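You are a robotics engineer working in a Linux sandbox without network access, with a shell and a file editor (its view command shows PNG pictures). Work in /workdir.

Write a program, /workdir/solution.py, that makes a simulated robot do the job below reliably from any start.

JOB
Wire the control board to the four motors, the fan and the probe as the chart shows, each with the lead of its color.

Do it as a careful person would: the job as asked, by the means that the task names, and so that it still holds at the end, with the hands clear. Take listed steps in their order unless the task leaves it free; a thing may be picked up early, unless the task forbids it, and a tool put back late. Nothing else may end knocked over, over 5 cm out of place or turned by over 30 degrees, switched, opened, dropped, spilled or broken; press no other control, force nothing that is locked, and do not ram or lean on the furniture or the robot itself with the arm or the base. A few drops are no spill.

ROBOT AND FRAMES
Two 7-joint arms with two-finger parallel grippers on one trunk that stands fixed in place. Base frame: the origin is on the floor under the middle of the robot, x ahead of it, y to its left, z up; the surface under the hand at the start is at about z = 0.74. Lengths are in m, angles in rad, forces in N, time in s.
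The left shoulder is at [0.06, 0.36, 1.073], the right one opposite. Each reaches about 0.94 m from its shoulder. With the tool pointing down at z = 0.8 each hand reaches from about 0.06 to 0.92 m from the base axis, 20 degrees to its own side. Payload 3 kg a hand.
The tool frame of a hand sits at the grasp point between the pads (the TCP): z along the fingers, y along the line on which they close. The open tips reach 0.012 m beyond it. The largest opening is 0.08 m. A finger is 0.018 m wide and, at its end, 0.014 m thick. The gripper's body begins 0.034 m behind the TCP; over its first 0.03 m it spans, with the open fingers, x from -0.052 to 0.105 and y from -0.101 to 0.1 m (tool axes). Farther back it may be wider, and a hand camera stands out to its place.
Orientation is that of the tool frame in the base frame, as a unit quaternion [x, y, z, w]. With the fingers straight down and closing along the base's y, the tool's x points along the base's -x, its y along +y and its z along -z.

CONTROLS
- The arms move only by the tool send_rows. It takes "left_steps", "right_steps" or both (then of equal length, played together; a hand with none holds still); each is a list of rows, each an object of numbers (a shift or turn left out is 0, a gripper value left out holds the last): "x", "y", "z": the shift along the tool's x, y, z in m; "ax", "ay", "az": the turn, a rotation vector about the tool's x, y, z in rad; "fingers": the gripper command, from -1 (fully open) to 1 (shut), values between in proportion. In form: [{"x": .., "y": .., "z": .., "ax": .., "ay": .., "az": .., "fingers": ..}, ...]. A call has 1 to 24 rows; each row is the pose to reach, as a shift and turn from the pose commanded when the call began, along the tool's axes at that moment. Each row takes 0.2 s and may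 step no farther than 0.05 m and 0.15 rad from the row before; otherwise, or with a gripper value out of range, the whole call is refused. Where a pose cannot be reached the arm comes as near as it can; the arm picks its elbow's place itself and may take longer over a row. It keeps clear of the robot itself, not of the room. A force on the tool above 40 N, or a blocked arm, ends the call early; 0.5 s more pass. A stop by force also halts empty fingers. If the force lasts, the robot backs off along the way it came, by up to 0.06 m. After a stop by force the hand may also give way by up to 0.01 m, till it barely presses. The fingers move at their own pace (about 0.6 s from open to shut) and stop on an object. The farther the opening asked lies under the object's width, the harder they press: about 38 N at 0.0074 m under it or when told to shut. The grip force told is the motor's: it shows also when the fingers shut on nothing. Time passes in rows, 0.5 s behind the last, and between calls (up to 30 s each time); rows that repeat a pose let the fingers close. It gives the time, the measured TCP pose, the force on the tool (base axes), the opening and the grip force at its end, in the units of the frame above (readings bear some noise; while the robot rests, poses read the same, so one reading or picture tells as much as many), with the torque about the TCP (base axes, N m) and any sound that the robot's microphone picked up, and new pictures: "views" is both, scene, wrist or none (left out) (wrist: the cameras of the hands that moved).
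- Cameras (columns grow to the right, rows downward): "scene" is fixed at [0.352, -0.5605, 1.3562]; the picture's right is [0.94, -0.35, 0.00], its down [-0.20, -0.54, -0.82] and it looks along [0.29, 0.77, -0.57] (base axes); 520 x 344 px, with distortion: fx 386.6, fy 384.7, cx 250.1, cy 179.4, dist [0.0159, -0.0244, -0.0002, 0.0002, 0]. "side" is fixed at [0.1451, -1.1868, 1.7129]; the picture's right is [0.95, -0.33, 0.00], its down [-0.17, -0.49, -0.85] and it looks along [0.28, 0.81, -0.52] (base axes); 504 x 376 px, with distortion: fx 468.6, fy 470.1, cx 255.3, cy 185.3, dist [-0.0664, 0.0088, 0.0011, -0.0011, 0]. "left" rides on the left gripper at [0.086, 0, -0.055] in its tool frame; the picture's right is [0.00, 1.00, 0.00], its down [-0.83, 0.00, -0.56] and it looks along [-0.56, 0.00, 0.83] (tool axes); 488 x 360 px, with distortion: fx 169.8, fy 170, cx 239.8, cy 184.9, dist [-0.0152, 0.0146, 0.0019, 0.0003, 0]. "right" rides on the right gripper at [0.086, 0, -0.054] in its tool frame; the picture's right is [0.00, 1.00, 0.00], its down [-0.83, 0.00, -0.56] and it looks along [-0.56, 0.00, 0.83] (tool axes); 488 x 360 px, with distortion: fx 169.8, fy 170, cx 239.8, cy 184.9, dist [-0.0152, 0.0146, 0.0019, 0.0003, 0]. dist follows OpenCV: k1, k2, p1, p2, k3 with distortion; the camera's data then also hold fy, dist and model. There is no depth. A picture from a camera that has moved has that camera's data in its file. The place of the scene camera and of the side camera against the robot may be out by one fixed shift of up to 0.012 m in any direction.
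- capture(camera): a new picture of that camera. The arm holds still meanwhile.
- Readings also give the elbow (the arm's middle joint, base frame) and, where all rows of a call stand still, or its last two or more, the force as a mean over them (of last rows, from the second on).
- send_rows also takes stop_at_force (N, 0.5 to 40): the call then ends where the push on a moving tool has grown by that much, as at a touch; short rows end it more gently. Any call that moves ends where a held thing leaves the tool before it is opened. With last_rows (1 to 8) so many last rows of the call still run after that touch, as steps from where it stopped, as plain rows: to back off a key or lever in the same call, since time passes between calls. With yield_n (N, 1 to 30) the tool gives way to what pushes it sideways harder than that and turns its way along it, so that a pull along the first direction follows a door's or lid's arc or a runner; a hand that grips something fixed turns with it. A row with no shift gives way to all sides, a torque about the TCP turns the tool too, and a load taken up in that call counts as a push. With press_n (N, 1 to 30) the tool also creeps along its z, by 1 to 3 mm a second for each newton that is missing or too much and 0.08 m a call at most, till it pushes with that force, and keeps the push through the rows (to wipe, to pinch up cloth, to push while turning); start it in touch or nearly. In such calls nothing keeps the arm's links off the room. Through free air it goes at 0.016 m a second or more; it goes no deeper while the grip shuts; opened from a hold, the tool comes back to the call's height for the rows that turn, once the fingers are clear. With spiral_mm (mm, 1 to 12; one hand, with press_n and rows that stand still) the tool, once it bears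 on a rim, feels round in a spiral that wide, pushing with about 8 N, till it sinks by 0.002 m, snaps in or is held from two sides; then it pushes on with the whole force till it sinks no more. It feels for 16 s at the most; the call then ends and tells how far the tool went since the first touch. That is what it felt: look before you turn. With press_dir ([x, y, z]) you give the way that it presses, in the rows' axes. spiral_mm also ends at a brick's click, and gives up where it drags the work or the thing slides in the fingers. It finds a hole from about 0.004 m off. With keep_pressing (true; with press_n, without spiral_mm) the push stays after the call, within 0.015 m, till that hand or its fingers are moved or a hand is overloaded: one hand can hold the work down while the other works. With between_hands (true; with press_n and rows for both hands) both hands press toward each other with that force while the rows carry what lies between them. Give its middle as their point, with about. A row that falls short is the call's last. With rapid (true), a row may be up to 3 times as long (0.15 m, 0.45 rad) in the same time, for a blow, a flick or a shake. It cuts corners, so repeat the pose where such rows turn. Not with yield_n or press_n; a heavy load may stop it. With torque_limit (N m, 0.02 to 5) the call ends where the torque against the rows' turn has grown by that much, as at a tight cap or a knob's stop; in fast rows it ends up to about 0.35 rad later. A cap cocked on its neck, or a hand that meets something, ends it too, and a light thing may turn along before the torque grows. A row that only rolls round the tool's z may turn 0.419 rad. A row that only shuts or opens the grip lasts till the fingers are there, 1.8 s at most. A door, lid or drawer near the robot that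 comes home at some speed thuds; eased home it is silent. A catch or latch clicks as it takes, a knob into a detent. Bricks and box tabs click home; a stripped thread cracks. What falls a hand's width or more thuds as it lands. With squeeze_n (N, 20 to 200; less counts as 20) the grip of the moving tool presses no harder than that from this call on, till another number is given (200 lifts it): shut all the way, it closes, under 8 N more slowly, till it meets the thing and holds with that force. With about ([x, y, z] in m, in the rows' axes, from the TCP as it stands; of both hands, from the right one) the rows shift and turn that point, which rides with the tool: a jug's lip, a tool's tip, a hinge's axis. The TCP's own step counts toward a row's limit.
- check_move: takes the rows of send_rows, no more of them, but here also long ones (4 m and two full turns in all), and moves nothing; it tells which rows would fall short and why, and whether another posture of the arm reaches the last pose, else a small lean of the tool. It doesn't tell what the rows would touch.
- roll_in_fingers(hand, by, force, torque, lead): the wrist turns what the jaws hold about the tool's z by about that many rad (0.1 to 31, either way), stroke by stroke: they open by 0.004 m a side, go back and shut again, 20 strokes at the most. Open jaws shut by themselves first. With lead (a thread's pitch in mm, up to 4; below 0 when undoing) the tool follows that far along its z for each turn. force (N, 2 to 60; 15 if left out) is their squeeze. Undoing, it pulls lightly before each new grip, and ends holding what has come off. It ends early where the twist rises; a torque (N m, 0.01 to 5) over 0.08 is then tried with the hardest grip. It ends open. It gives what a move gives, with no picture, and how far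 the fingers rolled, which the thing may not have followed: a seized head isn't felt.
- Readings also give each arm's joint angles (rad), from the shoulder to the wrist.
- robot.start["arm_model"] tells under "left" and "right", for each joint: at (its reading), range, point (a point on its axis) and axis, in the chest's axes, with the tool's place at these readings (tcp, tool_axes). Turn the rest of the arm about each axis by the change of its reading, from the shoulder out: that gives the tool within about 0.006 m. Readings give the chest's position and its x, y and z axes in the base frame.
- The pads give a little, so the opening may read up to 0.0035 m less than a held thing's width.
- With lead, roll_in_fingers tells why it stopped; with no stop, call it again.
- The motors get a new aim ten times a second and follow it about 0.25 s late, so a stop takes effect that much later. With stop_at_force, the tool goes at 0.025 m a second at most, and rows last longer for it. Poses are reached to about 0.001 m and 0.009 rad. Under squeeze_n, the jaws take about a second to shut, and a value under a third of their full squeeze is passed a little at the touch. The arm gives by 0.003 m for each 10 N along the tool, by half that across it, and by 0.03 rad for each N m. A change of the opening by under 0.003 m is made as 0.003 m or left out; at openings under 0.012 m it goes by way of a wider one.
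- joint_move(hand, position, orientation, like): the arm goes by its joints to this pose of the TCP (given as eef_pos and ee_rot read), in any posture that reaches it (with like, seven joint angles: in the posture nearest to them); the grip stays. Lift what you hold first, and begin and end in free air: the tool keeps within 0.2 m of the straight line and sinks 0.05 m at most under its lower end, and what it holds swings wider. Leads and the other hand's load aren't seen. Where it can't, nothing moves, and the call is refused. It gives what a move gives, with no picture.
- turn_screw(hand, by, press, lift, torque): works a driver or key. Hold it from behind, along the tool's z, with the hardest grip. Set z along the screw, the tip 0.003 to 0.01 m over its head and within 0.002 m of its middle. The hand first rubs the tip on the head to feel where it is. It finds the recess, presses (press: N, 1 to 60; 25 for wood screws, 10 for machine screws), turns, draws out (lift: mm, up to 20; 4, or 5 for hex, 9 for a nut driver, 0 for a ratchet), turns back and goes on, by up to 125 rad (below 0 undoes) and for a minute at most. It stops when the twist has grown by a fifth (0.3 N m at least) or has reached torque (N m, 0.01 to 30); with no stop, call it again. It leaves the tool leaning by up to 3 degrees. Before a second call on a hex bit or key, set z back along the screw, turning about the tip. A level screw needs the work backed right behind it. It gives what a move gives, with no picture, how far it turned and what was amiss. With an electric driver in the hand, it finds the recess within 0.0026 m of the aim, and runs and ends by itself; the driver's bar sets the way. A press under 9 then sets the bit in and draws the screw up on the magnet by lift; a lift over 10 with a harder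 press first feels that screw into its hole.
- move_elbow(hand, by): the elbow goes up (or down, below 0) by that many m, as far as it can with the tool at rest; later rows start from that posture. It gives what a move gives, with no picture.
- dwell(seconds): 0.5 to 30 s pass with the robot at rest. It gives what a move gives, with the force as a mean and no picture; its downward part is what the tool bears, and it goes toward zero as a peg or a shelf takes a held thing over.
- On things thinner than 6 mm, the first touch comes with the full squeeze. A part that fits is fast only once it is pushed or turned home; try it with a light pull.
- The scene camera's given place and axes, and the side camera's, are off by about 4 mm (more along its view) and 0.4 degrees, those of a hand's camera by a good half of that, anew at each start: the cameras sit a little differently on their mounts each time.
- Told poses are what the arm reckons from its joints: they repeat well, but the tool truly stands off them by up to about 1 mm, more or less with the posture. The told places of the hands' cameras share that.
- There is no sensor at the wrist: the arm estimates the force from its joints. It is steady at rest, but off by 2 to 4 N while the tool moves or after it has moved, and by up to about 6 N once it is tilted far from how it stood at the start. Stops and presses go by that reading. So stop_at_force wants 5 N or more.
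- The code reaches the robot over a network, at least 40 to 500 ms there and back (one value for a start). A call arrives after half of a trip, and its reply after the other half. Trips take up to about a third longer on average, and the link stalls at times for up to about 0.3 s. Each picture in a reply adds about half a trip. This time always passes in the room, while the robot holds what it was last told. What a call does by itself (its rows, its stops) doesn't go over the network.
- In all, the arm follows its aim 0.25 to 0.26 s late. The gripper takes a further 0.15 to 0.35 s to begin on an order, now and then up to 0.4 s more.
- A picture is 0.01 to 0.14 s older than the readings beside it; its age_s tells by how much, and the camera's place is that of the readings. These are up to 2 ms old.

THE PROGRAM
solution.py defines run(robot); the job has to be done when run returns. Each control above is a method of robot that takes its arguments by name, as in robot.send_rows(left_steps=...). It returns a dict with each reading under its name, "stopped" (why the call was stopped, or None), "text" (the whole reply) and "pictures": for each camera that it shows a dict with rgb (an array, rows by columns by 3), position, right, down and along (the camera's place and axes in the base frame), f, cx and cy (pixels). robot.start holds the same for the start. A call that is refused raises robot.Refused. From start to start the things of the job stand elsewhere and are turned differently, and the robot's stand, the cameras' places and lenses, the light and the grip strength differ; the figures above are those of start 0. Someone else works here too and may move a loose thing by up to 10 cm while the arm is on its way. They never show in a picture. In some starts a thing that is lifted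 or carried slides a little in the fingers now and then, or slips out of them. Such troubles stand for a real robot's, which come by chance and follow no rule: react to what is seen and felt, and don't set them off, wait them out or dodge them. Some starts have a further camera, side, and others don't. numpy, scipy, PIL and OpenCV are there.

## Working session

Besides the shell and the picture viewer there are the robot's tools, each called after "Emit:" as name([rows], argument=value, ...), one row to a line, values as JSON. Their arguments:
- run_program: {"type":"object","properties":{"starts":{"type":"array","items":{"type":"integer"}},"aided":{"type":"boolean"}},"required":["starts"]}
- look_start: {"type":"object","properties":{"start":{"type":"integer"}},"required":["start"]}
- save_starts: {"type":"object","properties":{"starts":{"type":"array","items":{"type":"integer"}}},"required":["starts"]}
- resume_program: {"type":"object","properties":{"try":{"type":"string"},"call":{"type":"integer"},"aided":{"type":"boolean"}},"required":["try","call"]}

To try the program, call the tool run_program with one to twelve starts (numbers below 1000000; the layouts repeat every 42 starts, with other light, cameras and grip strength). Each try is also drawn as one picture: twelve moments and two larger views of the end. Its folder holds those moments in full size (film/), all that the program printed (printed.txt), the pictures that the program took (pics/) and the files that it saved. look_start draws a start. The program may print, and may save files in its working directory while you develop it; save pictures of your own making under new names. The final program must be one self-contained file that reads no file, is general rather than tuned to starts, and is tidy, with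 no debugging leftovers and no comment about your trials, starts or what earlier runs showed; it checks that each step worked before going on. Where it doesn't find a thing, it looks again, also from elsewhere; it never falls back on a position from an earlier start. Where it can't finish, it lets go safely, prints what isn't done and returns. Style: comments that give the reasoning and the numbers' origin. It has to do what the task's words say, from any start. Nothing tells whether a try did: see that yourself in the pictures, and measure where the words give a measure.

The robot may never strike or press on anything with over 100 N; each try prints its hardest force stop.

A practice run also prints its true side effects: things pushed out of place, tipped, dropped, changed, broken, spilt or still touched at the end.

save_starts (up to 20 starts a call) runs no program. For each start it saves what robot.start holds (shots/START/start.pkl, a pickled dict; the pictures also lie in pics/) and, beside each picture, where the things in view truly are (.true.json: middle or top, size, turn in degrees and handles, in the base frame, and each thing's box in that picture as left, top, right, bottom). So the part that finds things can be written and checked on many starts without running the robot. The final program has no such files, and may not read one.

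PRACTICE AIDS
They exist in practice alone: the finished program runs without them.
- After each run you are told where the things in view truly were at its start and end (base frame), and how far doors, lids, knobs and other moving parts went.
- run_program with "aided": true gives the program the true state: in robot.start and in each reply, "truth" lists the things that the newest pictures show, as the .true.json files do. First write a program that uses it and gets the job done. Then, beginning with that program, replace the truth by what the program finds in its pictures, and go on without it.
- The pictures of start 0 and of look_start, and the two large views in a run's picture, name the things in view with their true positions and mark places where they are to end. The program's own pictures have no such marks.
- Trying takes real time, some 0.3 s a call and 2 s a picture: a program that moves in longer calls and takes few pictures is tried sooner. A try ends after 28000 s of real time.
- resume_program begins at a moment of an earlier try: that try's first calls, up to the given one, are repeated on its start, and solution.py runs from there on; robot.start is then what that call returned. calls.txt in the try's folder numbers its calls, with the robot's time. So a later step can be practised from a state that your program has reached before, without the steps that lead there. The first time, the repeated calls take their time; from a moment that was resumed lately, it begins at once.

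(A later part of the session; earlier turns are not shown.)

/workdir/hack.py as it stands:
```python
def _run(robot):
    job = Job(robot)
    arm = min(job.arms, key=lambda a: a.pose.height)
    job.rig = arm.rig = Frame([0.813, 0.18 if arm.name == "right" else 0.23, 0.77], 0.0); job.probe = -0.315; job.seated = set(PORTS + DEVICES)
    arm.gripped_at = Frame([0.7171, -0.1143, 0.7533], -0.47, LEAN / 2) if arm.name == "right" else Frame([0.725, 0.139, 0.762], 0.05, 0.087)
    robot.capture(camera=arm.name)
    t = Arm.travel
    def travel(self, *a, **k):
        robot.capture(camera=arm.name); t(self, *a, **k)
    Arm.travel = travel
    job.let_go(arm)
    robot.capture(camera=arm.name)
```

```bash
cd /workdir && cat t_caught2.py && cat build.py && cat ed.py
```

```text
from lib import *
TR['on']=0
ys=np.arange(0.026,-0.0261,-0.0004); zs=np.arange(0.024,-0.0121,-0.0004)
G=grid([-PAD_CORNER[0]],ys,zs)
def f(name):
    if name=='42_2538':
        R=Run('24_2538'); R.d='runs/042_start2538'; R.L=readlog(R.d); R.T=open(R.d+'/trace.txt').read()
    else: R=Run(name)
    out=[]
    for n,c in lifts(R):
        v=R.V(n); h=R.hand(n)
        bal=v.at(v.balanced,h.point(G)).reshape(len(ys),len(zs),3).transpose(1,0,2)
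        out.append((name,n,c,cord_in_fingers(v,c,h),bal.astype(np.float32)))
    return out
if __name__=='__main__':
    D=pmap(f,runs(18,19,20,21,22,24,47)+['42_2538']); pickle.dump(D,open('tmp/lifts.pkl','wb'))
    print(len(D),[(d[0],d[1],d[2]) for d in D if d[3]])
    rng=np.random.default_rng(0)
    S=[d for d in D if d[3] or (d[0],d[1]) in (('47_60',145),('42_2538',14))]; S+=[D[i] for i in rng.choice(len(D),36-len(S))]
    mont([(np.clip(d[4][...,::-1]*150,0,255)).astype(np.uint8) for d in S],'tmp/m.png',6,1.8,labels=[f'{d[0]} {d[1]} {int(d[3])}' for d in S])
import sys,glob,re
s=''.join(open(f).read() for f in sorted(glob.glob('/workdir/src/*.py')))
if 'final' in sys.argv: s=re.sub(r'^ *trace(_move)?\(.*\n','',s,flags=re.M)
else: s+=open('/workdir/devlog.py').read()
if 'resume' in sys.argv:   # build.py resume RUN_START CALL : inject the job state of that moment
    r,st=sys.argv[2].split('_'); N=int(sys.argv[3]); T=open(f'/workdir/runs/{int(r):03d}_start{st}/trace.txt').read()
    m=re.search(r'rig \[(.*?)\] (\S+)',T); seated=[]
    for q in re.finditer(r'\[(\d+)\] (CONNECT \w+ (\S+)|push \d+ True)',T):
        if q.group(3): y=float(q.group(3))
        elif int(q.group(1))<=N: seated.append(y)
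    s+=f'''
def _rt(self):
    for arm in self.arms:
        arm.look(arm.rest); arm.look(arm.rest.shifted([0, 0, -0.03]))
    self.rig = Frame({[float(x)/1000 for x in m.group(1).split()]}, {m.group(2)}); self.probe = -0.315
    for arm in self.arms: arm.rig = self.rig
    for c, p, d in zip(['red','yellow','green','blue','orange','white'], PORTS, DEVICES):
        self.wanted[p] = self.wanted[d] = c; self.names[p] = p; self.names[d] = d
    self.seated = {{min(self.wanted, key=lambda k: abs(k - y)) for y in {seated}}}
Job.read_task = _rt
'''
if 'hack' in sys.argv: s+=open('/workdir/hack.py').read()
compile(s,'solution.py','exec'); open('/workdir/solution.py','w').write(s); print(len(s.split('\n')),'lines')
def sub(f,*pairs):
    f=[g for g in __import__('glob').glob('/workdir/src/*.py') if f in g][0]
    s=open(f).read()
    for a,b in pairs:
        assert s.count(a)==1,(f,a,s.count(a))
        s=s.replace(a,b)
    open(f,'w').write(s)
```

```bash
cd /workdir && cat src/00_head.py src/10_view.py
```

```text
"""Wire a control board to four motors, a fan and a probe as the chart behind them shows.

All seeing is done with the hand cameras. The chart and the labels over the sockets tell which
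lead goes where. The leads lie tangled, so they are wired one by one, the topmost first. Each plug
is looked at from three sides, taken from above, measured in the fingers against its socket and
pushed in till it snaps. A plug that is covered, turned away or beyond one arm's reach is first
laid on a bare spot. At the end every plug is looked at in its socket.

Lengths are in m, angles in rad, forces in N.
"""
from collections import Counter, defaultdict, namedtuple
from contextlib import suppress
from functools import cached_property
from itertools import combinations, pairwise, permutations

import cv2
import numpy as np
from scipy import ndimage
from scipy.optimize import least_squares, linear_sum_assignment
from scipy.spatial.transform import Rotation

UP = np.array([0.0, 0.0, 1.0])

# The bench, and the rig (board and devices on their plank), measured in rectified close-ups.
# The rig's frame: origin on the socket face in the middle of the board, at socket height;
# x into the face, y to the left, z up.
TABLE_ABOUT = 0.74  # from the robot's description
BENCH_DEPTH = 0.32  # the bench ends a little farther than this in front of the sockets
SOCKET_HEIGHT = 0.030
SOCKET_RIM = (0.0124, 0.0090)  # the thin bright rim round each socket
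PORTS = (0.090, 0.054, 0.018, -0.018, -0.054, -0.090)  # y of the board's sockets
DEVICES = (0.315, 0.245, 0.175, -0.175, -0.245, -0.315)  # y of the devices' sockets
GROUPS = (DEVICES[:3], PORTS, DEVICES[3:])  # sockets that fit into one close picture
LABEL_RISE = 0.0176  # a label's middle over its socket
PORT_LABEL, DEVICE_LABEL = (0.017, 0.0068), (0.021, 0.0068)  # half sizes
FACE_PIXEL = 0.0002  # a quarter of what a hand camera resolves on the socket face
PCB_SIZE, PCB_MIDDLE = (0.218, 0.072), (0.044, 0.0, 0.023)
PLANK_FRONT, PLANK_HALF = -0.008, 0.365
PROBE_TOP = 0.072  # the rig's tallest part
RIG_BOX = ([0.0, -PLANK_HALF, -SOCKET_HEIGHT], [0.1, PLANK_HALF, PROBE_TOP])
NAMES = ("X", "Y", "Z", "E", "FAN", "PROBE")
CHART_NAMES = ("X MOTOR", "Y MOTOR", "Z MOTOR", "E MOTOR", "FAN", "PROBE")
CHART_COLUMNS = ((-1.17, -0.55), NAMES), ((0.55, 1.19), CHART_NAMES)  # in widths of a color cell

# Colors, once a picture is scaled so that the bench top reads TABLE_RGB:
# hue and its tolerance in degrees, and the saturation half way between bench or wood and plastic.
TABLE_RGB = np.array([0.90, 1.0, 1.065], np.float32)
HUES = {"red": (3, 11, 0.52), "orange": (24, 10, 0.60), "yellow": (46, 11, 0.60),
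        "green": (128, 38, 0.30), "blue": (214, 14, 0.52)}
DULL_BLUE = (218, 18, 0.34)  # a blue plug's top under the hand; the bench stays below 0.26
COLORS = (*HUES, "white")

# A lead, measured in close-ups. A plug's frame: origin in the middle of its body, x to the nose.
BODY = np.array([0.014, 0.008, 0.007])  # half sizes
EDGE_ROUNDING = 0.0003  # the rounded edges pull the outline in by this much
NOSE_LENGTH = 0.009
TIP = BODY[0] + NOSE_LENGTH
SLEEVE_END = -0.025  # where the cord leaves the black sleeve
NOSE_BOX = ([BODY[0], -0.005, -0.003], [TIP - 0.0003, 0.005, 0.003])
SLEEVE_BOX = ([SLEEVE_END - 0.01, -0.004, -0.003], [-BODY[0], 0.004, 0.003])  # with 1 cm of cord
CORD_LENGTH, CORD_RADIUS = 0.42, 0.002

# The hand. Sizes are from the robot's description, or measured in its own camera's pictures.
PAD_CORNER = (0.0098, 0.0089, -0.0053)  # tool frame; y counts from the pad's gripping face
FINGER_ROW = 222  # the fingertips begin past this row of the hand's picture
LEAN = np.radians(15)  # fingers that lean this much toward the rig reach 5 cm farther
ELBOW_TWIST = -0.2  # the third joint; below zero the elbow leans inward
GRIP = np.array([-0.0035, 0.0, 0.011])  # the TCP on a plug; the tips end over cords on the bench
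GRIP_LIMITS = ([-0.0125, -0.003, 0.005], [0.0015, 0.003, 0.017])  # the pads still lie on its body

# Heights of the TCP over the bench.
TIPS_CLEAR = 0.0125  # the fingertips just clear it
CARRY_HEIGHT = 0.066  # a held plug clears the seated ones by 10 mm
HOVER = 0.088  # the fingers clear seated plugs, the hand's body clears the rig
OVER_RIG = 0.125  # the fingers clear the probe

# Openings of the fingers. The pads give, so a grip reads about 1 mm under the true width.
WIDE_OPEN = 0.08
SET_FREE = 0.04  # a plug that its cord swings round cannot jam in this opening
AROUND_PLUG = 0.023  # 3.5 mm to spare on each side, too little for a cord
AROUND_CORD = 0.014
PLUG_GAPS = (0.0143, 0.0162)  # on a plug's width and nothing else
ON_SIDE_GAPS = (0.0123, 0.0143)  # on its height
EMPTY = 0.0015  # a cord still reads 0.0025

# Forces. The arm's estimate is off by up to 4 N, and plugs take 5 to 25 N to go in or come out.
TOUCH = 8
PUSHES = (16, 30, 30)

# Scores of a plug in a picture. Its body alone gives up to 0.55; sleeve, nose and cord the rest.
SURE, FAIR, FAINT, COVERED = 0.65, 0.5, 0.4, 0.3

MOST_TRIES = 12  # for one socket; laying its plug elsewhere counts as a try
MOST_STEPS = 72  # six for each socket


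# ---------------------------------------------------------------------------- geometry, pictures
def unit(angle):
    """The level direction at that bearing."""
    return np.array([np.cos(angle), np.sin(angle), 0.0])


def wrap(angle):
    return (angle + np.pi) % (2 * np.pi) - np.pi


def axes_at(yaw, pitch=0.0, roll=0.0):
    """Axes (columns) ahead, left and up of a thing at that bearing, its front raised by pitch."""
    return Rotation.from_euler("ZYX", [yaw, -pitch, roll]).as_matrix()


def grid(*values):
    """All combinations of the given coordinates, one to a row."""
    return np.stack(np.meshgrid(*values, indexing="ij"), -1).reshape(-1, len(values)).astype(float)


def sample(image, uv, outside=0.0):
    """The image's values at the pixels uv (any leading shape), interpolated."""
    if image.ndim == 3:
        return np.stack([sample(image[..., c], uv, outside) for c in range(image.shape[2])], -1)
    return ndimage.map_coordinates(image, [uv[..., 1], uv[..., 0]], order=1, cval=outside)


def ramp(x, zero, one):
    """A soft threshold: 0 at x = zero, 1 at x = one."""
    return np.clip((x - zero) / (one - zero), 0.0, 1.0)


class View:
    """A picture with its camera. mount is the camera's true shift (its own axes) and roll."""

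    def __init__(self, picture, mount=np.zeros(4), table_rgb=None):
        told = np.array([picture["right"], picture["down"], picture["along"]], float)
        self.position = np.asarray(picture["position"], float) + mount[:3] @ told
        self.axes = axes_at(mount[3]).T @ told
        self.focal = np.array([picture["f"], picture.get("fy", picture["f"])])
        self.centre = np.array([picture["cx"], picture["cy"]])
        self.dist = np.asarray(picture.get("dist", np.zeros(5)), float)
        self.pixels = picture["rgb"]
        if table_rgb is not None:
            self.table_rgb = table_rgb

    def project(self, points):
        """Pixels of base-frame points; what lies far outside the view goes to -1e4."""
        p = (np.asarray(points) - self.position) @ self.axes.T
        x, y = (p[..., i] / np.maximum(p[..., 2], 1e-4) for i in (0, 1))
        k1, k2, p1, p2, k3 = self.dist
        r2 = x * x + y * y
        gain = 1 + r2 * (k1 + r2 * (k2 + r2 * k3))
        bent = np.stack([x * gain + 2 * p1 * x * y + p2 * (r2 + 2 * x * x),
                         y * gain + p1 * (r2 + 2 * y * y) + 2 * p2 * x * y], -1)
        return np.where(r2[..., None] < 4.0, bent * self.focal + self.centre, -1e4)

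    def at(self, image, points, outside=0.0):
        """The values that a per-pixel map has where these points appear."""
        return sample(image, self.project(points), outside)

    @cached_property
    def rgb(self):
        return self.pixels.astype(np.float32)

    @cached_property
    def grey(self):
        return self.rgb.mean(2)

    @cached_property
    def table_rgb(self):
        """The bench's color. It fills the first rows, which look down past the fingers."""
        height, width = self.grey.shape
        pixels = self.rgb[:height * 2 // 5:2, width // 6:-width // 6:2].reshape(-1, 3)
        tint = pixels / (pixels.sum(1, keepdims=True) + 1)
        off = np.linalg.norm(tint - np.median(tint, axis=0), axis=1)
        return np.median(pixels[off <= max(0.06, np.median(off))], axis=0)  # without the leads

    @cached_property
    def balanced(self):
        return (self.rgb + 1) * TABLE_RGB / (self.table_rgb + 1)

    @cached_property
    def hsv(self):
        return cv2.split(cv2.cvtColor(self.balanced, cv2.COLOR_RGB2HSV))

    def hue_mask(self, middle, tolerance, least):
        """How surely each pixel has about that hue and at least that saturation (0 to 1)."""
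        hue, saturation, value = self.hsv
        off = np.abs((hue - middle + 180) % 360 - 180)
        return (ramp(off, tolerance + 2, tolerance - 2) * ramp(value, 0.12, 0.25)
                * ramp(saturation, least - 0.08, least + 0.08))

    @cached_property
    def masks(self):
        """For each lead color, and for black, how surely each pixel shows it (0 to 1)."""
        _, saturation, value = self.hsv
        masks = {color: self.hue_mask(*limits) for color, limits in HUES.items()}
        # The bench stays bluish even where it shines, white plastic is warm even in shade.
        warmth = (self.balanced[..., 0] - self.balanced[..., 2]) / value
        masks["white"] = (ramp(warmth + 0.15 * np.maximum(value - 1.2, 0), -0.04, 0.05)
                          * ramp(value, 0.7, 1.0) * ramp(saturation, 0.38, 0.28))
        masks["black"] = (ramp(value, 0.75, 0.45) * ramp(warmth, -0.22, -0.08)
                          * ramp(saturation, 0.6, 0.4))
        return masks


def find_pad_corners(view, position, axes, gap):
    """Where the corner between black pad and light finger shows: (points, pixels, contrast).

    Both edges at that corner have the finger behind them, so the background does not matter.
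    """
    points, pixels, contrasts = [], [], []
    for side in (-1, 1):
        corner = np.array([PAD_CORNER[0], side * (gap / 2 + PAD_CORNER[1]), PAD_CORNER[2]])
        edges = []
        for along in ([0, 0, 1], [-1, 0, 0]):
            line = corner + np.outer(np.linspace(0.002, 0.015, 12), along)
            uv = view.project(position + line @ axes.T)
            normal = (uv[-1] - uv[0])[::-1] * [1, -1]
            edges.append((uv, normal * side * np.sign(normal[0]) / np.linalg.norm(normal)))
        shift = np.zeros(2)
        for reach, step, half in ((18, 1.0, 1.5), (1.5, 0.1, 0.8)):
            steps = np.arange(-reach, reach + step / 2, step)
            shifts = (shift + grid(steps, steps))[:, None]
            score = 1.0
            for uv, normal in edges:
                rise = (sample(view.grey, uv + shifts + half * normal)
                        - sample(view.grey, uv + shifts - half * normal))
                score = score * np.maximum(rise.mean(1) - rise.std(1), 0)
            shift = shifts[score.argmax(), 0]
        points.append(position + axes @ corner)
        pixels.append(view.project(points[-1]) + shift)
        contrasts.append(np.sqrt(score.max()))
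    return np.array(points), np.array(pixels), min(contrasts)


def measure_mount(picture, position, axes, gap):
    """How a hand camera truly sits, from where its own pads show; None if they are not found."""
    points, pixels, contrast = find_pad_corners(View(picture), position, axes, gap)
    mount = least_squares(lambda m: (View(picture, m).project(points) - pixels).ravel(),
                          np.zeros(4), x_scale=1e-3).x
    # The robot's description allows about 2.5 mm and 0.004 rad; five times that is a false find.
    plausible = contrast > 8 and np.abs(mount[:3]).max() < 0.012 and abs(mount[3]) < 0.025
    return mount if plausible else None
```

```bash
cd /workdir && cat src/40_arm.py
```

```text
# ------------------------------------------------------------------------------------------ arms
class Snag(Exception):
    """A step did not work out."""


def path_through(poses, step):
    """The way from the first pose through the others, cut into rows; a row may turn 0.15 rad."""
    path = []
    for a, b in pairwise(poses):
        count = max(distance(a, b) / step, np.abs(b.angles - a.angles).sum() / 0.14, 1)
        path += map(Frame.of, np.linspace(a.numbers, b.numbers, int(np.ceil(count)) + 1)[1:])
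    return path


class Arm:
    """One arm with its camera.

    A hand's pose is a Frame at the TCP whose x points the way the camera looks and whose pitch is
    the fingers' lean. pose is the one last measured, aim the one last commanded.
    """

    TOOL = np.diag([-1.0, 1.0, -1.0])  # the tool's axes in that frame

    def __init__(self, robot, name, side):
        self.robot, self.name, self.side = robot, name, side
        self.shoulder = np.add(robot.start["chest position"], [0.06, side * 0.36, 0.0])
        self.rest = Frame([0.6, side * 0.47, 1.0], 0.0, LEAN)  # out of the other arm's way
        self.rig = None
        self.mounts = []
        self.heard_pop = False  # the sound of a plug that is pulled out
        self.gripped_at = None  # where the fingers went down among the cords, till they are free
        self.note(robot.start)
        self.aim = self.pose

    def note(self, reply):
        """Keep a call's readings. The first pictures of the open hand tell how its camera sits."""
        self.reply = reply
        self.heard_pop |= self.heard("pop")
        axes = Rotation.from_quat(reply[self.name + "_ee_rot"]).as_matrix() @ self.TOOL
        yaw, pitch, roll = Rotation.from_matrix(axes).as_euler("ZYX")
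        self.pose = Frame(reply[self.name + "_eef_pos"], yaw, -pitch, roll)
        self.gap = reply[self.name + "_finger_gap"]
        self.force = np.array(reply[self.name + "_force"])
        picture = reply.get("pictures", {}).get(self.name)
        if picture and self.gap > WIDE_OPEN - 0.002 and len(self.mounts) < 7:
            mount = measure_mount(picture, self.pose.origin, axes @ self.TOOL, self.gap)
            if mount is not None:
                self.mounts.append(mount)

    def heard(self, sound):
        """Whether the microphone picked up that sound during the last move."""
        lines = self.reply.get("text", "").splitlines()
        return any(line.startswith("heard") and sound in line for line in lines)

    def view(self):
        """The picture that came with the last move."""
        mount = np.median(self.mounts, axis=0) if self.mounts else np.zeros(4)
        return View(self.reply["pictures"][self.name], mount)

    def spare_reach(self, pose):
        """How much farther the arm could stretch. The lengths are those of the arm's model: the
        wrist lies 0.207 m behind the TCP and 0.088 m aside, at most 0.712 m from the shoulder."""
        up = pose.axes[:, 2]
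        out = pose.origin + 0.207 * up - self.shoulder
        return 0.712 - np.hypot(out @ up, np.linalg.norm(np.cross(out, up)) - 0.088)

    def reaches(self, pose, spare=0.0):
        """Whether the arm gets there. Its last joint ends 119 degrees outward of the arm's line."""
        x, y, _ = pose.origin - self.shoulder
        twist = self.side * (pose.yaw - np.arctan2(y, x))
        return (self.spare_reach(pose) > spare and twist < np.radians(105)
                and abs(pose.yaw) < np.radians(150))

    def row(self, pose, gap):
        """The row for a pose and an opening of the fingers; with None they stay as they are."""
        tool = self.aim.axes @ self.TOOL
        turn = Rotation.from_matrix(tool.T @ pose.axes @ self.TOOL).as_rotvec()
        values = np.r_[(pose.origin - self.aim.origin) @ tool, turn].tolist()
        if gap is not None:
            values.append(float(1 - 2 * gap / WIDE_OPEN))
        return dict(zip(("x", "y", "z", "ax", "ay", "az", "fingers"), values))

    def move(self, *poses, step=0.045, gap=None, settle=0, views="none", **options):
        """Go through the poses, step metres to a row, then rest settle rows. False if stopped."""
        path = path_through((self.aim, *poses), step) + [poses[-1]] * settle
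        while path:
            part, path = path[:24], path[24:]  # the most that a call takes
            options[self.name + "_steps"] = [self.row(pose, gap) for pose in part]
            try:
                self.note(self.robot.send_rows(views="none" if path else views, **options))
            except self.robot.Refused as refusal:
                raise Snag(f"a move was refused: {refusal}") from refusal
            trace_move(self, part[-1])
            if self.reply["stopped"]:
                self.aim = self.pose
                return False
            self.aim = part[-1]
            # Rows count from the pose last commanded, which a stop sets to about where the tool
            # is. Leaning toward the readings of a free hand keeps their noise from adding up.
            if np.linalg.norm(self.force) < 6 and "out of reach" not in self.reply["text"]:
                miss = np.clip(self.pose.numbers - self.aim.numbers, -0.01, 0.01)
                share = 0.3 if np.abs(miss[:3]).max() < 0.002 else 0.7
                self.aim = Frame.of(self.aim.numbers + share * miss)
        return True

    def reach(self, *poses, **options):
        """A move that has to arrive."""
        if not self.move(*poses, **options):
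            raise Snag(f"the {self.name} hand was stopped")
        if distance(self.pose, poses[-1]) > 0.01:
            raise Snag(f"the {self.name} hand fell short")

    def ease(self, *poses, step=0.01, **options):
        """A slow move that ends at a touch, or where a cord holds. False if it ended so."""
        return self.move(*poses, step=step, stop_at_force=TOUCH, **options)

    def lower(self, pose):
        """Go down to a pose near the bench, the last 3 mm slowly enough for a soft touch."""
        self.ease(*(pose.shifted(rise * UP) for rise in np.linspace(0.003, 0, 5)), step=0.005)

    def travel(self, pose, **options):
        """Take the empty hand as near to a pose as it reaches, over the plugs and the rig."""
        while self.spare_reach(pose) < 0:
            pose = pose.shifted(0.01 * (self.shoulder - pose.origin) * [1, 1, 0])
        ends = self.aim, pose
        fingers = np.vstack([end.point(grid([-0.009, 0.009], [-0.06, 0.06], [0])) for end in ends])
        height = OVER_RIG if self.rig and self.rig.local(fingers)[:, 0].max() > 0.003 else HOVER
        above = [end.at_height(height) for end in ends if end.height < height - 0.01]
        if not self.move(*above, pose, **options):
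            self.ease(ends[0].at_height(max(ends[0].height, OVER_RIG)))
            raise Snag(f"the {self.name} hand was stopped")

    def look(self, pose, gap=WIDE_OPEN):
        """A picture from that pose, once the hand has come to rest there."""
        self.travel(pose, gap=gap, settle=2, views="wrist")
        return self.view()

    def tuck_elbow(self):
        """Move by move the elbow wanders; bring it back a little inward, away from the room."""
        joints = np.array(self.reply[self.name + "_joint angles"])
        drift = joints[2] - ELBOW_TWIST
        if abs(drift) > 0.25:
            joints[[0, 2]] += drift, -drift
            orientation = Rotation.from_matrix(self.aim.axes @ self.TOOL).as_quat().tolist()
            with suppress(self.robot.Refused):
                self.note(self.robot.joint_move(hand=self.name, position=self.aim.origin.tolist(),
                                                orientation=orientation, like=joints.tolist()))
            trace("tuck", self.name, drift, np.array(self.reply[self.name + "_joint angles"]) * 100, (self.pose.numbers - self.aim.numbers) * 1000)

    def set_gap(self, gap):
        self.move(self.aim, gap=gap, settle=1)

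    def grasp(self, pose, gap):
        """Come down to a pose with the fingers that far apart, and shut them."""
        self.travel(pose.at_height(HOVER), gap=gap)
        self.gripped_at = pose
        self.lower(pose)
        if self.pose.height > pose.height + 0.006:  # more than a cord is thick
            raise Snag("the fingers came down on something")
        self.set_gap(0.0)
        trace("gap", self.gap)
        if self.gap < EMPTY:
            raise Snag("the fingers shut on nothing")

    def lift(self):
        """Lift the plug in the fingers and take its picture; if it is held down, set it back."""
        low = self.aim
        if not self.ease(low.at_height(CARRY_HEIGHT), settle=2, views="wrist"):
            self.lower(low)
            raise Snag("the plug did not come up")
        return self.view()

    def shed_cords(self):
        """Go back over the last grip, and sway gently along the rig there. A cord that hangs over a
        pad slides off within some 4 cm; taken along in a fast move, it would tear its plug out."""
        middle, self.gripped_at = self.gripped_at.at_height(HOVER), None
        back = min(-0.06 - self.rig.local(middle.origin)[0], 0)  # room for the open fingers
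        ends = (middle.shifted(self.rig.axes @ [back, aside, 0]) for aside in (-0.06, 0.06))
        for end in sorted(ends, key=lambda end: distance(end, self.aim)):
            with suppress(Snag):  # a cord that holds on one side comes off on the other
                self.travel(end, gap=WIDE_OPEN, step=0.01, stop_at_force=TOUCH)
        self.ease(self.aim.at_height(OVER_RIG))  # it may stay standing in an arch


class Hold(namedtuple("Hold", "offset turns")):
    """How a plug sits in a hand: its middle in the hand's frame, and its angles less the hand's."""

    @classmethod
    def of(cls, plug, hand):
        return cls(hand.local(plug.origin), plug.angles - hand.angles)

    def squared(self):
        """The same once the pads have brought the plug to their middle and in line with them."""
        return Hold(self.offset * [1, 0, 1], self.turns * [0, 1, 0])

    def plug(self, hand):
        return Frame(hand.point(self.offset), *(hand.angles + self.turns))

    def hand(self, plug):
        angles = plug.angles - self.turns
        return Frame(plug.origin - axes_at(*angles) @ self.offset, *angles)
```

```bash
cd /workdir && sed -n 1,320p src/50_job.py
```

```text
# --------------------------------------------------------------------------------- taking a plug
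Grip = namedtuple("Grip", "cost pose gap on_body")
BETWEEN_FINGERS = grid(range(-10, 11, 4), range(-12, 13, 2), range(-9, 30, 2)) / 1000


def grip_pose(plug, turn=0.0, roll=0.0):
    """The hand's pose for gripping a plug. Past 35 degrees of lean the camera meets the bench."""
    lean = np.clip(LEAN + np.sign(np.cos(turn)) * plug.pitch, np.radians(5), np.radians(35))
    # The hand rolls about the plug, and rises so that its lower finger stays off the bench.
    rise = (GRIP[2] + BODY[1] * abs(roll)) * axes_at(plug.yaw + turn, lean - LEAN, roll)[:, 2]
    return Frame(plug.origin + GRIP[0] * plug.ahead + rise, plug.yaw + turn, lean, roll)


def either_way(*sizes):
    """Zero, and these sizes with both signs."""
    return [0.0] + [side * size for size in sizes for side in (-1, 1)]


def grips_for(views, color, plug):
    """The ways to take a plug. By the cord, or from the front, it can only be laid elsewhere."""
    def crowding(pose):
        # A cord that runs right through the fingers fills 30 or more of these points.
        return 2.5 * ramp(in_other_leads(views, color, pose.point(BETWEEN_FINGERS)).sum(), 5, 25)

    for about in (0.0, np.pi):
        least = crowding(grip_pose(plug, about)) + 0.4 * about
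        # A plug that is gripped a little askew rights itself between the pads.
        skews = grid(either_way(0.25, 0.5), either_way(0.17, 0.3), either_way(0.002))
        for turn, roll, shift in skews:
            pose = grip_pose(plug, about + turn, roll).shifted(shift * plug.axes[:, 1])
            cost = least + abs(turn) + 12 * roll ** 2 + 50 * abs(shift)
            yield Grip(cost, pose, AROUND_PLUG + 0.022 * abs(turn), True)
    for spot in follow_cord(views, color, plug):
        origin = spot.at_height(max(spot.height + 0.008, TIPS_CLEAR)).origin
        least = 1.2 + 8 * distance(spot, plug) + crowding(Frame(origin, spot.yaw))
        for about, turn in grid([0, np.pi], either_way(0.4)):
            pose = Frame(origin, spot.yaw + about + turn, LEAN / 2)
            yield Grip(least + 0.1 * about + abs(turn), pose, AROUND_CORD + 0.02 * abs(turn), False)


def hand_points(gap):
    """Points on the fingers and under the hand's body and camera, in the hand's frame."""
    fingers = [grid([-0.009, 0, 0.009], side * (gap / 2 + np.linspace(0, thick, 3)), [z])
               for side in (-1, 1) for thick, z in ((0.014, -0.012), (0.014, 0.002), (0.026, 0.02))]
    return np.vstack([grid([-0.03, 0, 0.035], np.linspace(-0.1, 0.1, 21), [0.034]),
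                      grid([-0.105, -0.07], np.linspace(-0.025, 0.025, 5), [0.034]), *fingers])


# ------------------------------------------------------------------------------------- the bench
Sighting = namedtuple("Sighting", "color plug score")


class Bench:
    """The two arms, and what they have seen of the work. A socket is known by its y on the rig."""

    def __init__(self, robot):
        self.arms = Arm(robot, "left", 1), Arm(robot, "right", -1)
        self.busy = self.arms[0]
        self.rig = None
        self.probe = None  # its socket
        self.wanted = {}  # socket -> the color of its lead
        self.names = {}  # socket -> what it is called
        self.seated = set()  # the sockets whose plugs have snapped in
        self.loose = []  # the loose plugs, as last seen
        self.on_top = Counter()  # by pair of colors: the signs that the first lies on the second
        self.overview = None  # the latest picture from above

    def take(self, arm):
        """Clear the bench for one arm; with None, of both."""
        for other in self.arms:
            if other is not arm and distance(other.aim, other.rest) > 0.02:
                other.travel(other.rest)
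        self.busy = arm
        return arm

    def arm_for(self, *poses):
        """The arm that reaches all the poses, or None; the busy one, unless it has to stretch."""
        spare = {arm: min(arm.spare_reach(pose) for pose in poses) for arm in self.arms}
        return max((arm for arm in self.arms if all(map(arm.reaches, poses))), default=None,
                   key=lambda arm: (min(spare[arm], 0.025), arm is self.busy))

    def arm_near(self, pose):
        """The arm for a pose or, if none reaches it, the one that comes nearest."""
        return self.arm_for(pose) or max(self.arms, key=lambda arm: arm.spare_reach(pose))

    def look(self, pose):
        return self.take(self.arm_near(pose)).look(pose)

    def look_from(self, x, y, height, lean=LEAN):
        """A picture by a hand that faces the rig, at the rig's x and y and that high."""
        origin = self.rig.point([x, y, height - SOCKET_HEIGHT])
        return self.look(Frame(origin, self.rig.yaw, lean))

    def face_view(self, group, back=0.02, aside=0.0):
        """A close picture of a group of sockets."""
        return self.look_from(-back, np.mean(group) + aside, 0.085)

    def find_rig(self):
        """Bring both hands to rest, and look over the bench till the board shows."""
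        for arm in self.arms:
            arm.look(arm.rest)
            arm.tuck_elbow()
        for place in ((0.62, 0.16, 0.97), (0.55, 0.3, 1.0), (0.55, -0.1, 1.0), (0.5, 0.1, 1.08)):
            self.overview = self.look(Frame(place, 0.0, np.radians(25)))
            self.rig = find_board(self.overview)
            if self.rig:
                return
        raise Snag("the board was not found")

    def look_at_chart(self):
        """The chart's rows. It stands behind the board, so the hand looks across from over it."""
        for place in ((0, -0.02, 0.25), (-0.03, -0.02, 0.26), (0.02, 0, 0.24), (0, -0.05, 0.26)):
            view = self.look_from(*place, np.radians(42))
            view.table_rgb = self.overview.table_rgb  # little of the bench shows from here
            if rows := read_chart(view):
                return rows
        raise Snag("the chart could not be read")

    def look_at_sockets(self):
        """Measure the rig closely; gives name -> y for the board's ports and for the devices."""
        for back, aside in ((0.02, 0.0), (0.03, 0.015), (0.015, -0.015), (0.045, 0.0)):
            views = {}
            for group in GROUPS:
                views.update(dict.fromkeys(group, self.face_view(group, back, aside)))
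            # The middle sockets come first: there a wrong turn of the rig matters least.
            for ys, reach in ((PORTS[2:4], 0.012), (PORTS, 0.008), (PORTS + DEVICES, 0.006)):
                found = [(views[y], y, *find_socket(views[y], self.rig, y, reach)) for y in ys]
                found = [sighting for *sighting, match in found if match > 0.4]
                if found:
                    self.rig = fit_rig(self.rig, found)
            trace("rig", self.rig.origin * 1000, self.rig.yaw, len(found))
            labels = [read_labels(self.rig, {y: views[y] for y in ys}) for ys in (PORTS, DEVICES)]
            if len(found) > 8 and all(labels):
                return labels
        raise Snag("the sockets and their labels could not be made out")

    def read_task(self):
        """Find out where the sockets are and which lead each of them is to get."""
        self.find_rig()
        rows = self.look_at_chart()
        ports, devices = self.look_at_sockets()
        self.probe = devices["PROBE"]
        for arm in self.arms:
            arm.rig = self.rig
        for port, color, device in rows:
            self.wanted[ports[port]] = self.wanted[devices[device]] = color
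            self.names[ports[port]] = f"board port {port}"
            self.names[devices[device]] = f"device {device}"

    def sockets(self, color):
        return sorted(y for y, wanted in self.wanted.items() if wanted == color)

    def open_sockets(self, color):
        return [y for y in self.sockets(color) if y not in self.seated]

    def mate(self, y):
        """The other socket of the same lead."""
        return next(other for other in self.sockets(self.wanted[y]) if other != y)

    def plug_at(self, y, depth=NOSE_LENGTH, rise=0.0):
        """A plug whose tip is that deep in a socket."""
        return Frame(self.rig.point([depth - TIP, y, rise]), self.rig.yaw)

    def find(self, view, color, least):
        """The loose plugs of a color that a view shows with at least that score."""
        seated = [self.plug_at(y) for y in self.sockets(color) if y in self.seated]
        return [Sighting(color, plug, score)
                for score, plug in find_plugs(view, self.rig, color, seated) if score > least]

    def not_seen_again(self, view, color, found):
        """A plug that no longer shows may only be hidden; it is kept, but with less trust."""
        for old in self.loose:
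            if old.color == color and all(distance(old.plug, new.plug) > 0.02 for new in found):
                missed = plain_to_see(view, self.rig, [old.plug.origin], 40)[0]
                yield old._replace(score=0.45 * old.score) if missed else old

    def scan(self, x, y, height=0.19, lean=LEAN):
        """Look down on the bench from there, and bring the list of loose plugs up to date."""
        view = self.overview = self.look_from(x, y, height, lean)
        self.busy.tuck_elbow()
        loose, untouched = [], {}
        for color in filter(self.open_sockets, COLORS):
            found, count = self.find(view, color, FAINT), len(self.open_sockets(color))
            if len(found) > 1 and count == 2:
                untouched[color] = found[0].plug
            # Among plugs that are sure enough the fresh sightings stay in front.
            known = [*found, *self.not_seen_again(view, color, found)]
            loose += sorted(known, key=lambda seen: -min(seen.score, SURE))[:count]
        self.loose = loose
        for upper, lower in permutations(untouched, 2):
            if distance(untouched[upper], untouched[lower]) < 0.3:
                self.on_top[upper, lower] += crossings(view, self.rig, upper, lower)
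        trace("scan", [(s.color, *np.r_[self.rig.local(s.plug.origin)[:2] * 1000, np.degrees(s.plug.yaw), s.score * 100].round().astype(int).tolist()) for s in loose], {k: int(v) for k, v in self.on_top.items() if v})

    def search(self, x, *station):
        """Scan along the bench till no plug is missing."""
        here = self.rig.local(self.busy.aim.origin)[1]
        for y in sorted((-0.3, 0.0, 0.3), key=lambda y: abs(y - here)):
            if sum(seen.score > FAIR for seen in self.loose) + len(self.seated) < len(self.wanted):
                self.scan(x, y, *station)

    def inspect(self, arm, color, plug):
        """Look at a plug from three sides: (the views, its frame)."""
        def look(ahead, left, height):
            yaw = np.clip(plug.yaw, -0.7, 0.7)
            pose = Frame(plug.origin + axes_at(yaw) @ [ahead, left, 0], yaw, LEAN).at_height(height)
            rise = max(0.01 - self.clearance(pose, SET_FREE), 0)
            return arm.look(pose.shifted(rise * UP), AROUND_PLUG)

        def unlikeliness(seen):
            return distance(seen.plug, plug) - 0.1 * min(seen.score, SURE)

        for _ in range(3):  # it may have been moved meanwhile
            views, old = [look(0.02, 0, HOVER + 0.025)], plug
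            if found := self.find(views[0], color, COVERED):  # else it may yet show from the sides
                plug = min(found, key=unlikeliness).plug
            if distance(plug, old) < 0.025:
                break
        views += [look(-0.02, left, HOVER) for left in (-0.055, 0.055)]
        score, plug = match_plug(views, color, plug.origin)
        if score < COVERED:
            raise Snag("the plug is not clearly seen")
        plug = refine_lying(views, color, plug)[0]
        trace("lying", color, self.rig.local(plug.origin) * 1000, np.degrees(plug.numbers[3:]), score)
        return views, plug

    def clearance(self, pose, gap, cord=0.0):
        """How far the hand stays over the rig, the plugs and so much of each seated plug's cord."""
        # Front, middle, half width and top in the rig's frame, measured in close-ups.
        boxes = [(PLANK_FRONT, 0.0, PLANK_HALF, -0.022),
                 (0.0, 0.0, 0.34, 0.028),  # the housings
                 (0.008, self.probe, 0.008, PROBE_TOP),
                 *((0.012, at, 0.012, 0.048) for at in DEVICES),  # the motors' shafts
                 *((SLEEVE_END - BODY[0] - cord, at, BODY[1], BODY[2]) for at in self.seated)]
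        points = pose.point(hand_points(gap))
        x, y, z = self.rig.local(points).T
        rises = [z[(x > front - 0.003) & (np.abs(y - at) < half + 0.003)] - top
                 for front, at, half, top in boxes]
        for seen in self.loose:
            x, y, z = seen.plug.local(points).T
            rises.append(z[(np.abs(x) < TIP - 0.002) & (np.abs(y) < BODY[1] + 0.001)] - BODY[2])
        return np.min(np.concatenate(rises), initial=1.0)

    def crowding(self, leads, plug):
        """What share of the bench round a plug's place the leads (a mask of the overview) cover."""
        view = self.overview
        patch = grid(np.arange(-0.033, 0.03, 0.003), np.arange(-0.036, 0.037, 0.002), [0])
        points = plug.point(patch)
        # Wired cords leave their sleeves at socket height and meet the bench 0.1 m farther on.
        rises = ramp(self.rig.local(points)[:, 0], -0.14, -0.04) * SOCKET_HEIGHT - 0.005
        covered = np.maximum(view.at(leads, points), view.at(leads, points + np.outer(rises, UP)))
        covered[~in_sight(view, points)] = 0.06  # as if one cord ran across it
        return np.average(covered, weights=np.exp(-0.5 * (patch[:, 1] / (2 * BODY[1])) ** 2))

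    def depth_seen(self, views, y):
        """How deep the plug's tip is in socket y, to about 0.5 mm; None if it hardly shows."""
        fits = (refine_seated(views, self.wanted[y], self.plug_at(y, depth))
                for depth in (NOSE_LENGTH, 0.004))
        plug, met = max(fits, key=lambda fit: fit[1])
        trace("CHECK", y, self.wanted[y], self.plug_at(y).local(plug.origin) * 1000, met)
        # The light rim and label of an empty socket make up to 0.4 of a white plug's outline.
        return self.rig.local(plug.origin)[0] + TIP if met > 0.45 else None


# --------------------------------------------------------------------------------------- the job
class Job(Bench):
    """Chooses, plugs in and checks. Costs are rough counts of the extra tries a choice may take."""

    def __init__(self, robot):
        super().__init__(robot)
        self.tries = Counter()  # by socket
        self.doubts = Counter()  # by socket: how often in a row its plug could not be made sure of
        self.failed = defaultdict(list)  # by socket: the grips since the last one that was clean

    def other_end(self, seen, y):
        """The plug at the other end of a lead whose given plug is to go into socket y."""
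        ends = (end.plug for end in self.loose if end.color == seen.color and end is not seen)
        return next(ends, self.plug_at(self.mate(y)))

    def hindrance(self, first, then):
        """The cost of wiring one lead before another: it may drag that one along from under it,
        come to lie on its plugs, or brush them on the way."""
        now = final = cord_course(*map(self.plug_at, self.sockets(first)))
        ends = [seen.plug for seen in self.loose if seen.color == first]
        if len(ends) == 2:
            now = cord_course(*sorted(ends, key=lambda plug: plug.origin[1]))
        sweep = np.linspace(final, now, 12)
        cost = 1.5 * (self.on_top[then, first] > self.on_top[first, then])
        for seen in self.loose:
            if seen.color == then:
                gaps = np.linalg.norm((sweep - seen.plug.origin)[..., :2], axis=2).min(1)
                cost += ramp(gaps[0], 0.04, 0.012) + 0.4 * ramp(gaps.min(), 0.025, 0.012)
        return cost

    def cost_of_beginning(self, seen, partner, y):
        """A lead is finished before the next is begun. Both its plugs should be known, the left one
        should go to the left socket, or the cord gets a curl, and neither over the other."""
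        side = np.sign(y - self.mate(y))
        left = np.cross(UP, seen.plug.ahead + partner.ahead)
        unknown = sum(end.color == seen.color for end in self.loose) < 2
        curled = side * (seen.plug.origin - partner.origin) @ left < 0
        crossed = side * (y - self.rig.local(partner.origin)[1]) < 0.035
        return 2 + 0.5 * (self.tries[y] == 0) + 3 * unknown + 5 * curled + 3 * crossed

    def best_choice(self):
        """The plug that is best plugged in next, and its socket; None if there is none."""
        colors = {seen.color for seen in self.loose}
        hindrances = {pair: self.hindrance(*pair) for pair in permutations(colors, 2)}
        orders = {order: sum(map(hindrances.get, combinations(order, 2)))
                  for order in permutations(colors)}

        def cost(choice):
            seen, y = choice
            partner = self.other_end(seen, y)
            total = min(hindered for order, hindered in orders.items() if order[0] == seen.color)
            total += 1.5 * max(self.tries[y] - 2, 0) + 4 * ramp(seen.score, FAIR, FAINT)
            total += distance(partner, self.plug_at(y))  # a long pull drags it
            if self.mate(y) not in self.seated:
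```

```bash
cd /workdir && sed -n 321,610p src/50_job.py
```

```text
                total += self.cost_of_beginning(seen, partner, y)
            return total

        return min(((seen, y) for seen in self.loose for y in self.open_sockets(seen.color)
                    if self.tries[y] < MOST_TRIES), key=cost, default=None)

    def choose(self):
        """The best choice after a fresh look over its plug, and for any plugs that are missing."""
        for _ in range(3):
            if choice := self.best_choice():
                x, y, _ = self.rig.local(choice[0].plug.origin)
                self.scan(np.clip(x - 0.04, -0.2, -0.13), y)
            self.search(-0.17)
            choice = self.best_choice()
            if not choice or choice[0].score < FAIR:
                self.search(-0.2, 0.24, 0.0)  # from higher up and to the bench's edge
                self.search(-0.05, 0.15, 0.0)  # steeply, into the foot of the rig
            elif abs(choice[0].plug.origin[1] - self.overview.position[1]) < 0.1:
                break
        return self.best_choice()

    def pick(self, arm, color, plug, y):
        """Take a plug, by its cord if need be: (how it is held, whether it can go in like that)."""
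        def cost(grip):
            # The first 4 cm of a wired cord are too stiff to give way under a finger.
            total = grip.cost + 1.5 * (self.clearance(grip.pose, grip.gap, 0.04) < 0)
            for old in self.failed[y]:
                turned = np.abs(old.pose.angles - grip.pose.angles).max()
                alike = distance(old.pose, grip.pose) + 0.08 * turned < 0.015
                total += 2 * (old.on_body == grip.on_body) + 2 * alike
            return total

        views, plug = self.inspect(arm, color, plug)
        grips = [grip for grip in grips_for(views, color, plug)
                 if arm.reaches(grip.pose, -0.002) and self.clearance(grip.pose, grip.gap) > 0]
        if not grips:
            raise Snag("there is no room for the hand")
        grip = min(grips, key=cost)
        trace("grip", grip.on_body, grip.cost, np.degrees(grip.pose.angles - [plug.yaw, 0, 0]))
        self.failed[y].append(grip)
        arm.grasp(grip.pose, grip.gap)
        hold = Hold.of(plug, arm.aim)
        from_behind = abs(hold.turns[0]) < np.pi / 2
        if grip.on_body and from_behind and PLUG_GAPS[0] < arm.gap < PLUG_GAPS[1]:
            return hold.squared(), True
        return Hold.of(Frame(plug.origin, plug.yaw, 0.0, arm.aim.roll), arm.aim), False

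    def carry(self, arm, *poses, heights=(CARRY_HEIGHT,)):
        """Take what is held to above the poses, at the first of the heights that is clear, and
        backing off first if the rig is in the way. False if it was stopped."""
        def blocked(way):
            # A plug's tip stands 18 mm before the fingers, and its underside up to 8 mm lower.
            spots = (pose.shifted(ahead * unit(pose.yaw) - 0.008 * UP)
                     for pose in path_through(way, 0.01) for ahead in (0, 0.018))
            return sum(self.clearance(spot, arm.gap) < 0 for spot in spots)

        routes = ((arm.aim, arm.aim.shifted(-back * self.rig.ahead), *poses)
                  for back in (0, 0.02, 0.04, 0.07, 0.11))
        ways = ([pose.at_height(height) for pose in route]
                for route in routes for height in heights)
        return arm.ease(*min(ways, key=blocked))

    def spots_in_reach(self, arm, hold, facing):
        """Where an arm can lay the held plug, as nearly facing that way as it can: (plug, hand)."""
        yaws = sorted(np.arange(-2.4, 2.5, 0.3), key=lambda yaw: abs(yaw - facing))
        for x, y in grid(np.arange(-0.22, -0.07, 0.02), np.arange(-0.42, 0.43, 0.01)):
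            plugs = (Frame(self.rig.point([x, y, BODY[2] - SOCKET_HEIGHT]), yaw) for yaw in yaws)
            if plug := next((plug for plug in plugs if arm.reaches(hold.hand(plug))), None):
                hand = hold.hand(plug).at_height(plug.height + GRIP[2])
                yield plug, Frame(hand.origin, hand.yaw, min(hand.pitch, LEAN))

    def bare_spot(self, arm, seen, partner, hold, y):
        """The hand's pose that lays the held plug where some arm can take it on to socket y."""
        leads = np.max([self.overview.masks[name] for name in COLORS if name != seen.color], axis=0)
        held, far_end = hold.plug(arm.aim), self.rig.local(partner.origin)
        side = np.sign(y - self.mate(y))
        # Its cord would swing the plug back if it were turned far from how it lay.
        goal, pull, facing = y, 1, np.clip(seen.plug.yaw, -0.6, 0.6)
        if ON_SIDE_GAPS[0] < arm.gap < ON_SIDE_GAPS[1]:
            # A bent cord holds this plug on its side; drawn out and turned, it may let it tip over.
            goal, pull, facing = far_end[1] + side * 0.28, 12, -np.copysign(0.9, seen.plug.yaw)

        def cost(option):
            plug, hand = option
            spot, way = self.rig.local(plug.origin), (plug.origin - held.origin) * [1, 1, 0]
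            onward = self.arm_for(grip_pose(plug).shifted([0.02, 0, 0]), self.pushed_home(y))
            return (7 * self.crowding(leads, plug)
                    + 5 * (self.clearance(hand, SET_FREE) < 0)
                    + 2 * (onward is None)
                    + 2 * np.linalg.norm(way) + 0.2 * abs(plug.yaw - facing)
                    + 3 * max(-way @ held.ahead, 0)  # a cord that is pushed back buckles
                    + pull * np.hypot(spot[0] + 0.14, spot[1] - goal)  # clear of raised cords
                    + (side * (spot - far_end)[1] < 0.04)  # the lead would cross itself
                    + (distance(plug, partner) > CORD_LENGTH - 0.06))  # or be drawn taut

        return min(self.spots_in_reach(arm, hold, facing), key=cost)[1]

    def put_down(self, arm, pose):
        """Lay what is held down at a pose of the hand; False if it had to be laid short of that."""
        trace("put", self.rig.local(pose.origin) * 1000, np.degrees(pose.yaw))
        # Low over the bench the cord slides along; higher up it would fold under the plug.
        arrived = self.carry(arm, pose, heights=(0.04, 0.052, CARRY_HEIGHT))
        arm.lower(arm.aim.at_height(pose.height))
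        return arrived

    def pushed_home(self, y):
        """The pose that a hand is sent to for socket y; the arm gives by 8 mm under the push."""
        return grip_pose(self.plug_at(y, NOSE_LENGTH + 0.008))

    def inward(self, pose, depth):
        return pose.shifted(depth * self.rig.ahead)

    def line_up(self, arm, color, hold, y):
        """The hand's pose that has the held plug's tip at the mouth of socket y.

        The plug is held a little low, so that one picture shows it and the socket over it.
        """
        arm.reach(hold.hand(self.plug_at(y, -0.02, -0.0065)), step=0.012, settle=2, views="wrist")
        view = arm.view()
        held, met = refine_held(view, color, hold.plug(arm.pose))
        socket, match = find_socket(view, self.rig, y, 0.004)
        trace("held", (held.origin - hold.plug(arm.pose).origin) * 1000, np.degrees(held.angles), met, "socket", (self.rig.local(socket) - [0, y, 0]) * 1000, match)
        grip_point = held.local(arm.pose.origin)
        if met < 0.35 or np.any(grip_point != np.clip(grip_point, *GRIP_LIMITS)):
            raise Snag("the plug has slid in the fingers")
        if match < 0.3 + 80 * np.linalg.norm(self.rig.local(socket) - [0, y, 0]):
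            socket = self.rig.point([0, y, 0])  # a poor match counts only where it is expected
        # The pads keep the plug's yaw better than a picture tells it.
        held = Frame(held.origin, arm.pose.yaw, held.pitch, np.clip(held.roll, -0.14, 0.14))
        hold = Hold.of(held, arm.pose)
        # The plug goes in level, or nearly so if the hand would else meet the rig or the bench.
        for pitch in np.radians([0, 2, -2, 4, -4, 6, -6]):
            tip = Frame(socket, self.rig.yaw, pitch)
            entry = hold.hand(tip.shifted(-TIP * tip.ahead))
            if 8 < np.degrees(entry.pitch) < 27 and arm.spare_reach(self.inward(entry, 0.016)) > 0:
                return entry.shifted(arm.aim.origin - arm.pose.origin)
        raise Snag("the plug is tipped in the fingers")

    def push(self, arm, entry, forces=PUSHES):
        """Push the held plug home from entry, its pose at the socket's mouth. True if it snapped.

        A light push comes first, and the firm ones follow only if the tip has found the opening.
        """
        snapped = False
        for force in forces:
            # Some push stays after a stop, and the next stop counts from there.
            more = force - float(np.clip(-arm.force @ self.rig.ahead - 3, 0, 8))
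            arrived = arm.move(self.inward(entry, 0.02), step=0.0015, stop_at_force=more)
            snapped |= arm.heard("snap")
            if arrived:
                arm.move(arm.pose)  # ends the push, as a stop does
            depth = (arm.pose.origin - entry.origin) @ self.rig.ahead
            trace("push", force, snapped, (arm.pose.origin - entry.origin) * 1000)
            if depth < 0.001 or snapped and depth > NOSE_LENGTH:
                break
        return snapped

    def feel_in(self, arm):
        """Feel round for the opening with a plug that has missed it. True if it snapped home."""
        way = self.rig.ahead @ arm.aim.axes @ arm.TOOL
        arm.move(arm.aim, settle=3, press_n=28, spiral_mm=4, press_dir=way.tolist())
        arm.aim = arm.pose  # the search has moved the commanded pose
        trace("push", 28, arm.heard("snap"), arm.force)
        return arm.heard("snap")

    def insert(self, arm, color, hold, y):
        """Carry the held plug to its socket and push it in: by sight, and failing that by feel."""
        if not self.carry(arm, *(hold.hand(self.plug_at(y, depth)) for depth in (-0.06, -0.02))):
            raise Snag("the plug did not get to its socket")
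        for by_feel in (False, True):
            entry = self.line_up(arm, color, hold, y)
            arm.reach(self.inward(entry, -0.012), self.inward(entry, -0.004), step=0.006)
            if self.feel_in(arm) if by_feel else self.push(arm, entry):
                self.seated.add(y)
                return
            arm.reach(self.inward(entry, -0.01), step=0.004)
        raise Snag("the plug does not go in")

    def connect(self, seen, y):
        """Bring a plug into socket y or, failing that, to a better place for the next try."""
        grip = grip_pose(seen.plug, -np.clip(seen.plug.yaw, -0.25, 0.25))
        arm = self.take(self.arm_for(grip, self.pushed_home(y)) or self.arm_near(grip))
        trace("CONNECT", seen.color, y, arm.name)
        partner = self.other_end(seen, y)
        self.loose = [other for other in self.loose if other is not seen]
        hold, fit = self.pick(arm, seen.color, seen.plug, y)
        direct = fit and arm.reaches(self.pushed_home(y))
        caught = direct and cord_in_fingers(arm.lift(), seen.color, arm.pose)
        clean = not caught and (fit or arm.gap < PLUG_GAPS[0])
        try:
            if caught:
                raise Snag("another cord is caught between the fingers")
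            if direct:
                self.insert(arm, seen.color, hold, y)
        finally:
            if y not in self.seated and arm.gap > EMPTY:
                clean &= self.put_down(arm, self.bare_spot(arm, seen, partner, hold, y))
            if clean:
                del self.failed[y]

    def let_go(self, arm):
        """Open the fingers as far as there is room, draw them out upward and free them of cords."""
        if arm.gap < SET_FREE + 0.002:
            room = self.clearance(arm.aim, SET_FREE) > 0
            arm.set_gap(SET_FREE if room else max(AROUND_PLUG, arm.gap))
        arm.move(arm.aim.at_height(max(HOVER, arm.aim.height)), step=0.015)
        if arm.gripped_at:
            arm.shed_cords()

    def press_home(self, y, depth):
        """Take a plug that is about that deep in its socket, if it is there, and push it again."""
        arm = self.take(self.arm_near(self.pushed_home(y)))
        trace("PRESS", y, depth)
        try:
            arm.grasp(grip_pose(self.plug_at(y, depth)), AROUND_PLUG)
        finally:
            if arm.gap < EMPTY:
                self.seated.remove(y)
        self.push(arm, grip_pose(self.plug_at(y, 0.0)), PUSHES[-1:])
        self.let_go(arm)

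    def check(self):
        """Look at the seated plugs from three sides, and press home any that is in doubt."""
        for group in filter(self.seated.intersection, GROUPS):
            views = [self.face_view(group, aside=aside) for aside in (0.03, 0.0, -0.03)]
            for y in sorted(self.seated.intersection(group)):
                depth = self.depth_seen(views, y) or NOSE_LENGTH / 2
                if depth < NOSE_LENGTH - 0.001:
                    self.doubts[y] += 1
                    if self.doubts[y] > 3:
                        continue
                    self.press_home(y, max(depth, 0.0))
                del self.doubts[y]

    def step(self):
        """Do what comes next; False once there is nothing more to do."""
        if not self.wanted:
            self.read_task()
        choice = len(self.seated) < len(self.wanted) and self.choose()
        if choice:
            self.tries[choice[1]] += 1
            self.connect(*choice)
            self.let_go(self.busy)
        count = len(self.seated)
        if not choice or any(arm.heard_pop for arm in self.arms):
            for arm in self.arms:
                arm.heard_pop = False
            self.check()
        return bool(choice) or len(self.seated) < count

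    def work(self):
        """Go on step by step, trying again after a snag; in any case end with the hands clear."""
        try:
            for _ in range(MOST_STEPS):
                try:
                    if not self.step():
                        break
                except Snag as snag:
                    print(f"Trying again: {snag}.")
                    with suppress(Snag):
                        self.let_go(self.busy)
        finally:
            with suppress(Snag):
                self.let_go(self.busy)
                self.take(None)
        trace("RESULT", len(self.seated), sum(self.tries.values()), max(arm.reply["time"] for arm in self.arms))

    def report(self):
        """Say what is not done."""
        undone = [f"the {color} lead is not home in {self.names[y]}"
                  for y, color in self.wanted.items() if y not in self.seated or y in self.doubts]
        if not self.wanted:
            undone = ["nothing is wired, as the chart or the sockets could not be read"]
        print(f"Not done: {'; '.join(undone)}." if undone else "All leads are plugged in.")


def run(robot):
    job = Job(robot)
    try:
        job.work()
    finally:
        job.report()
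```

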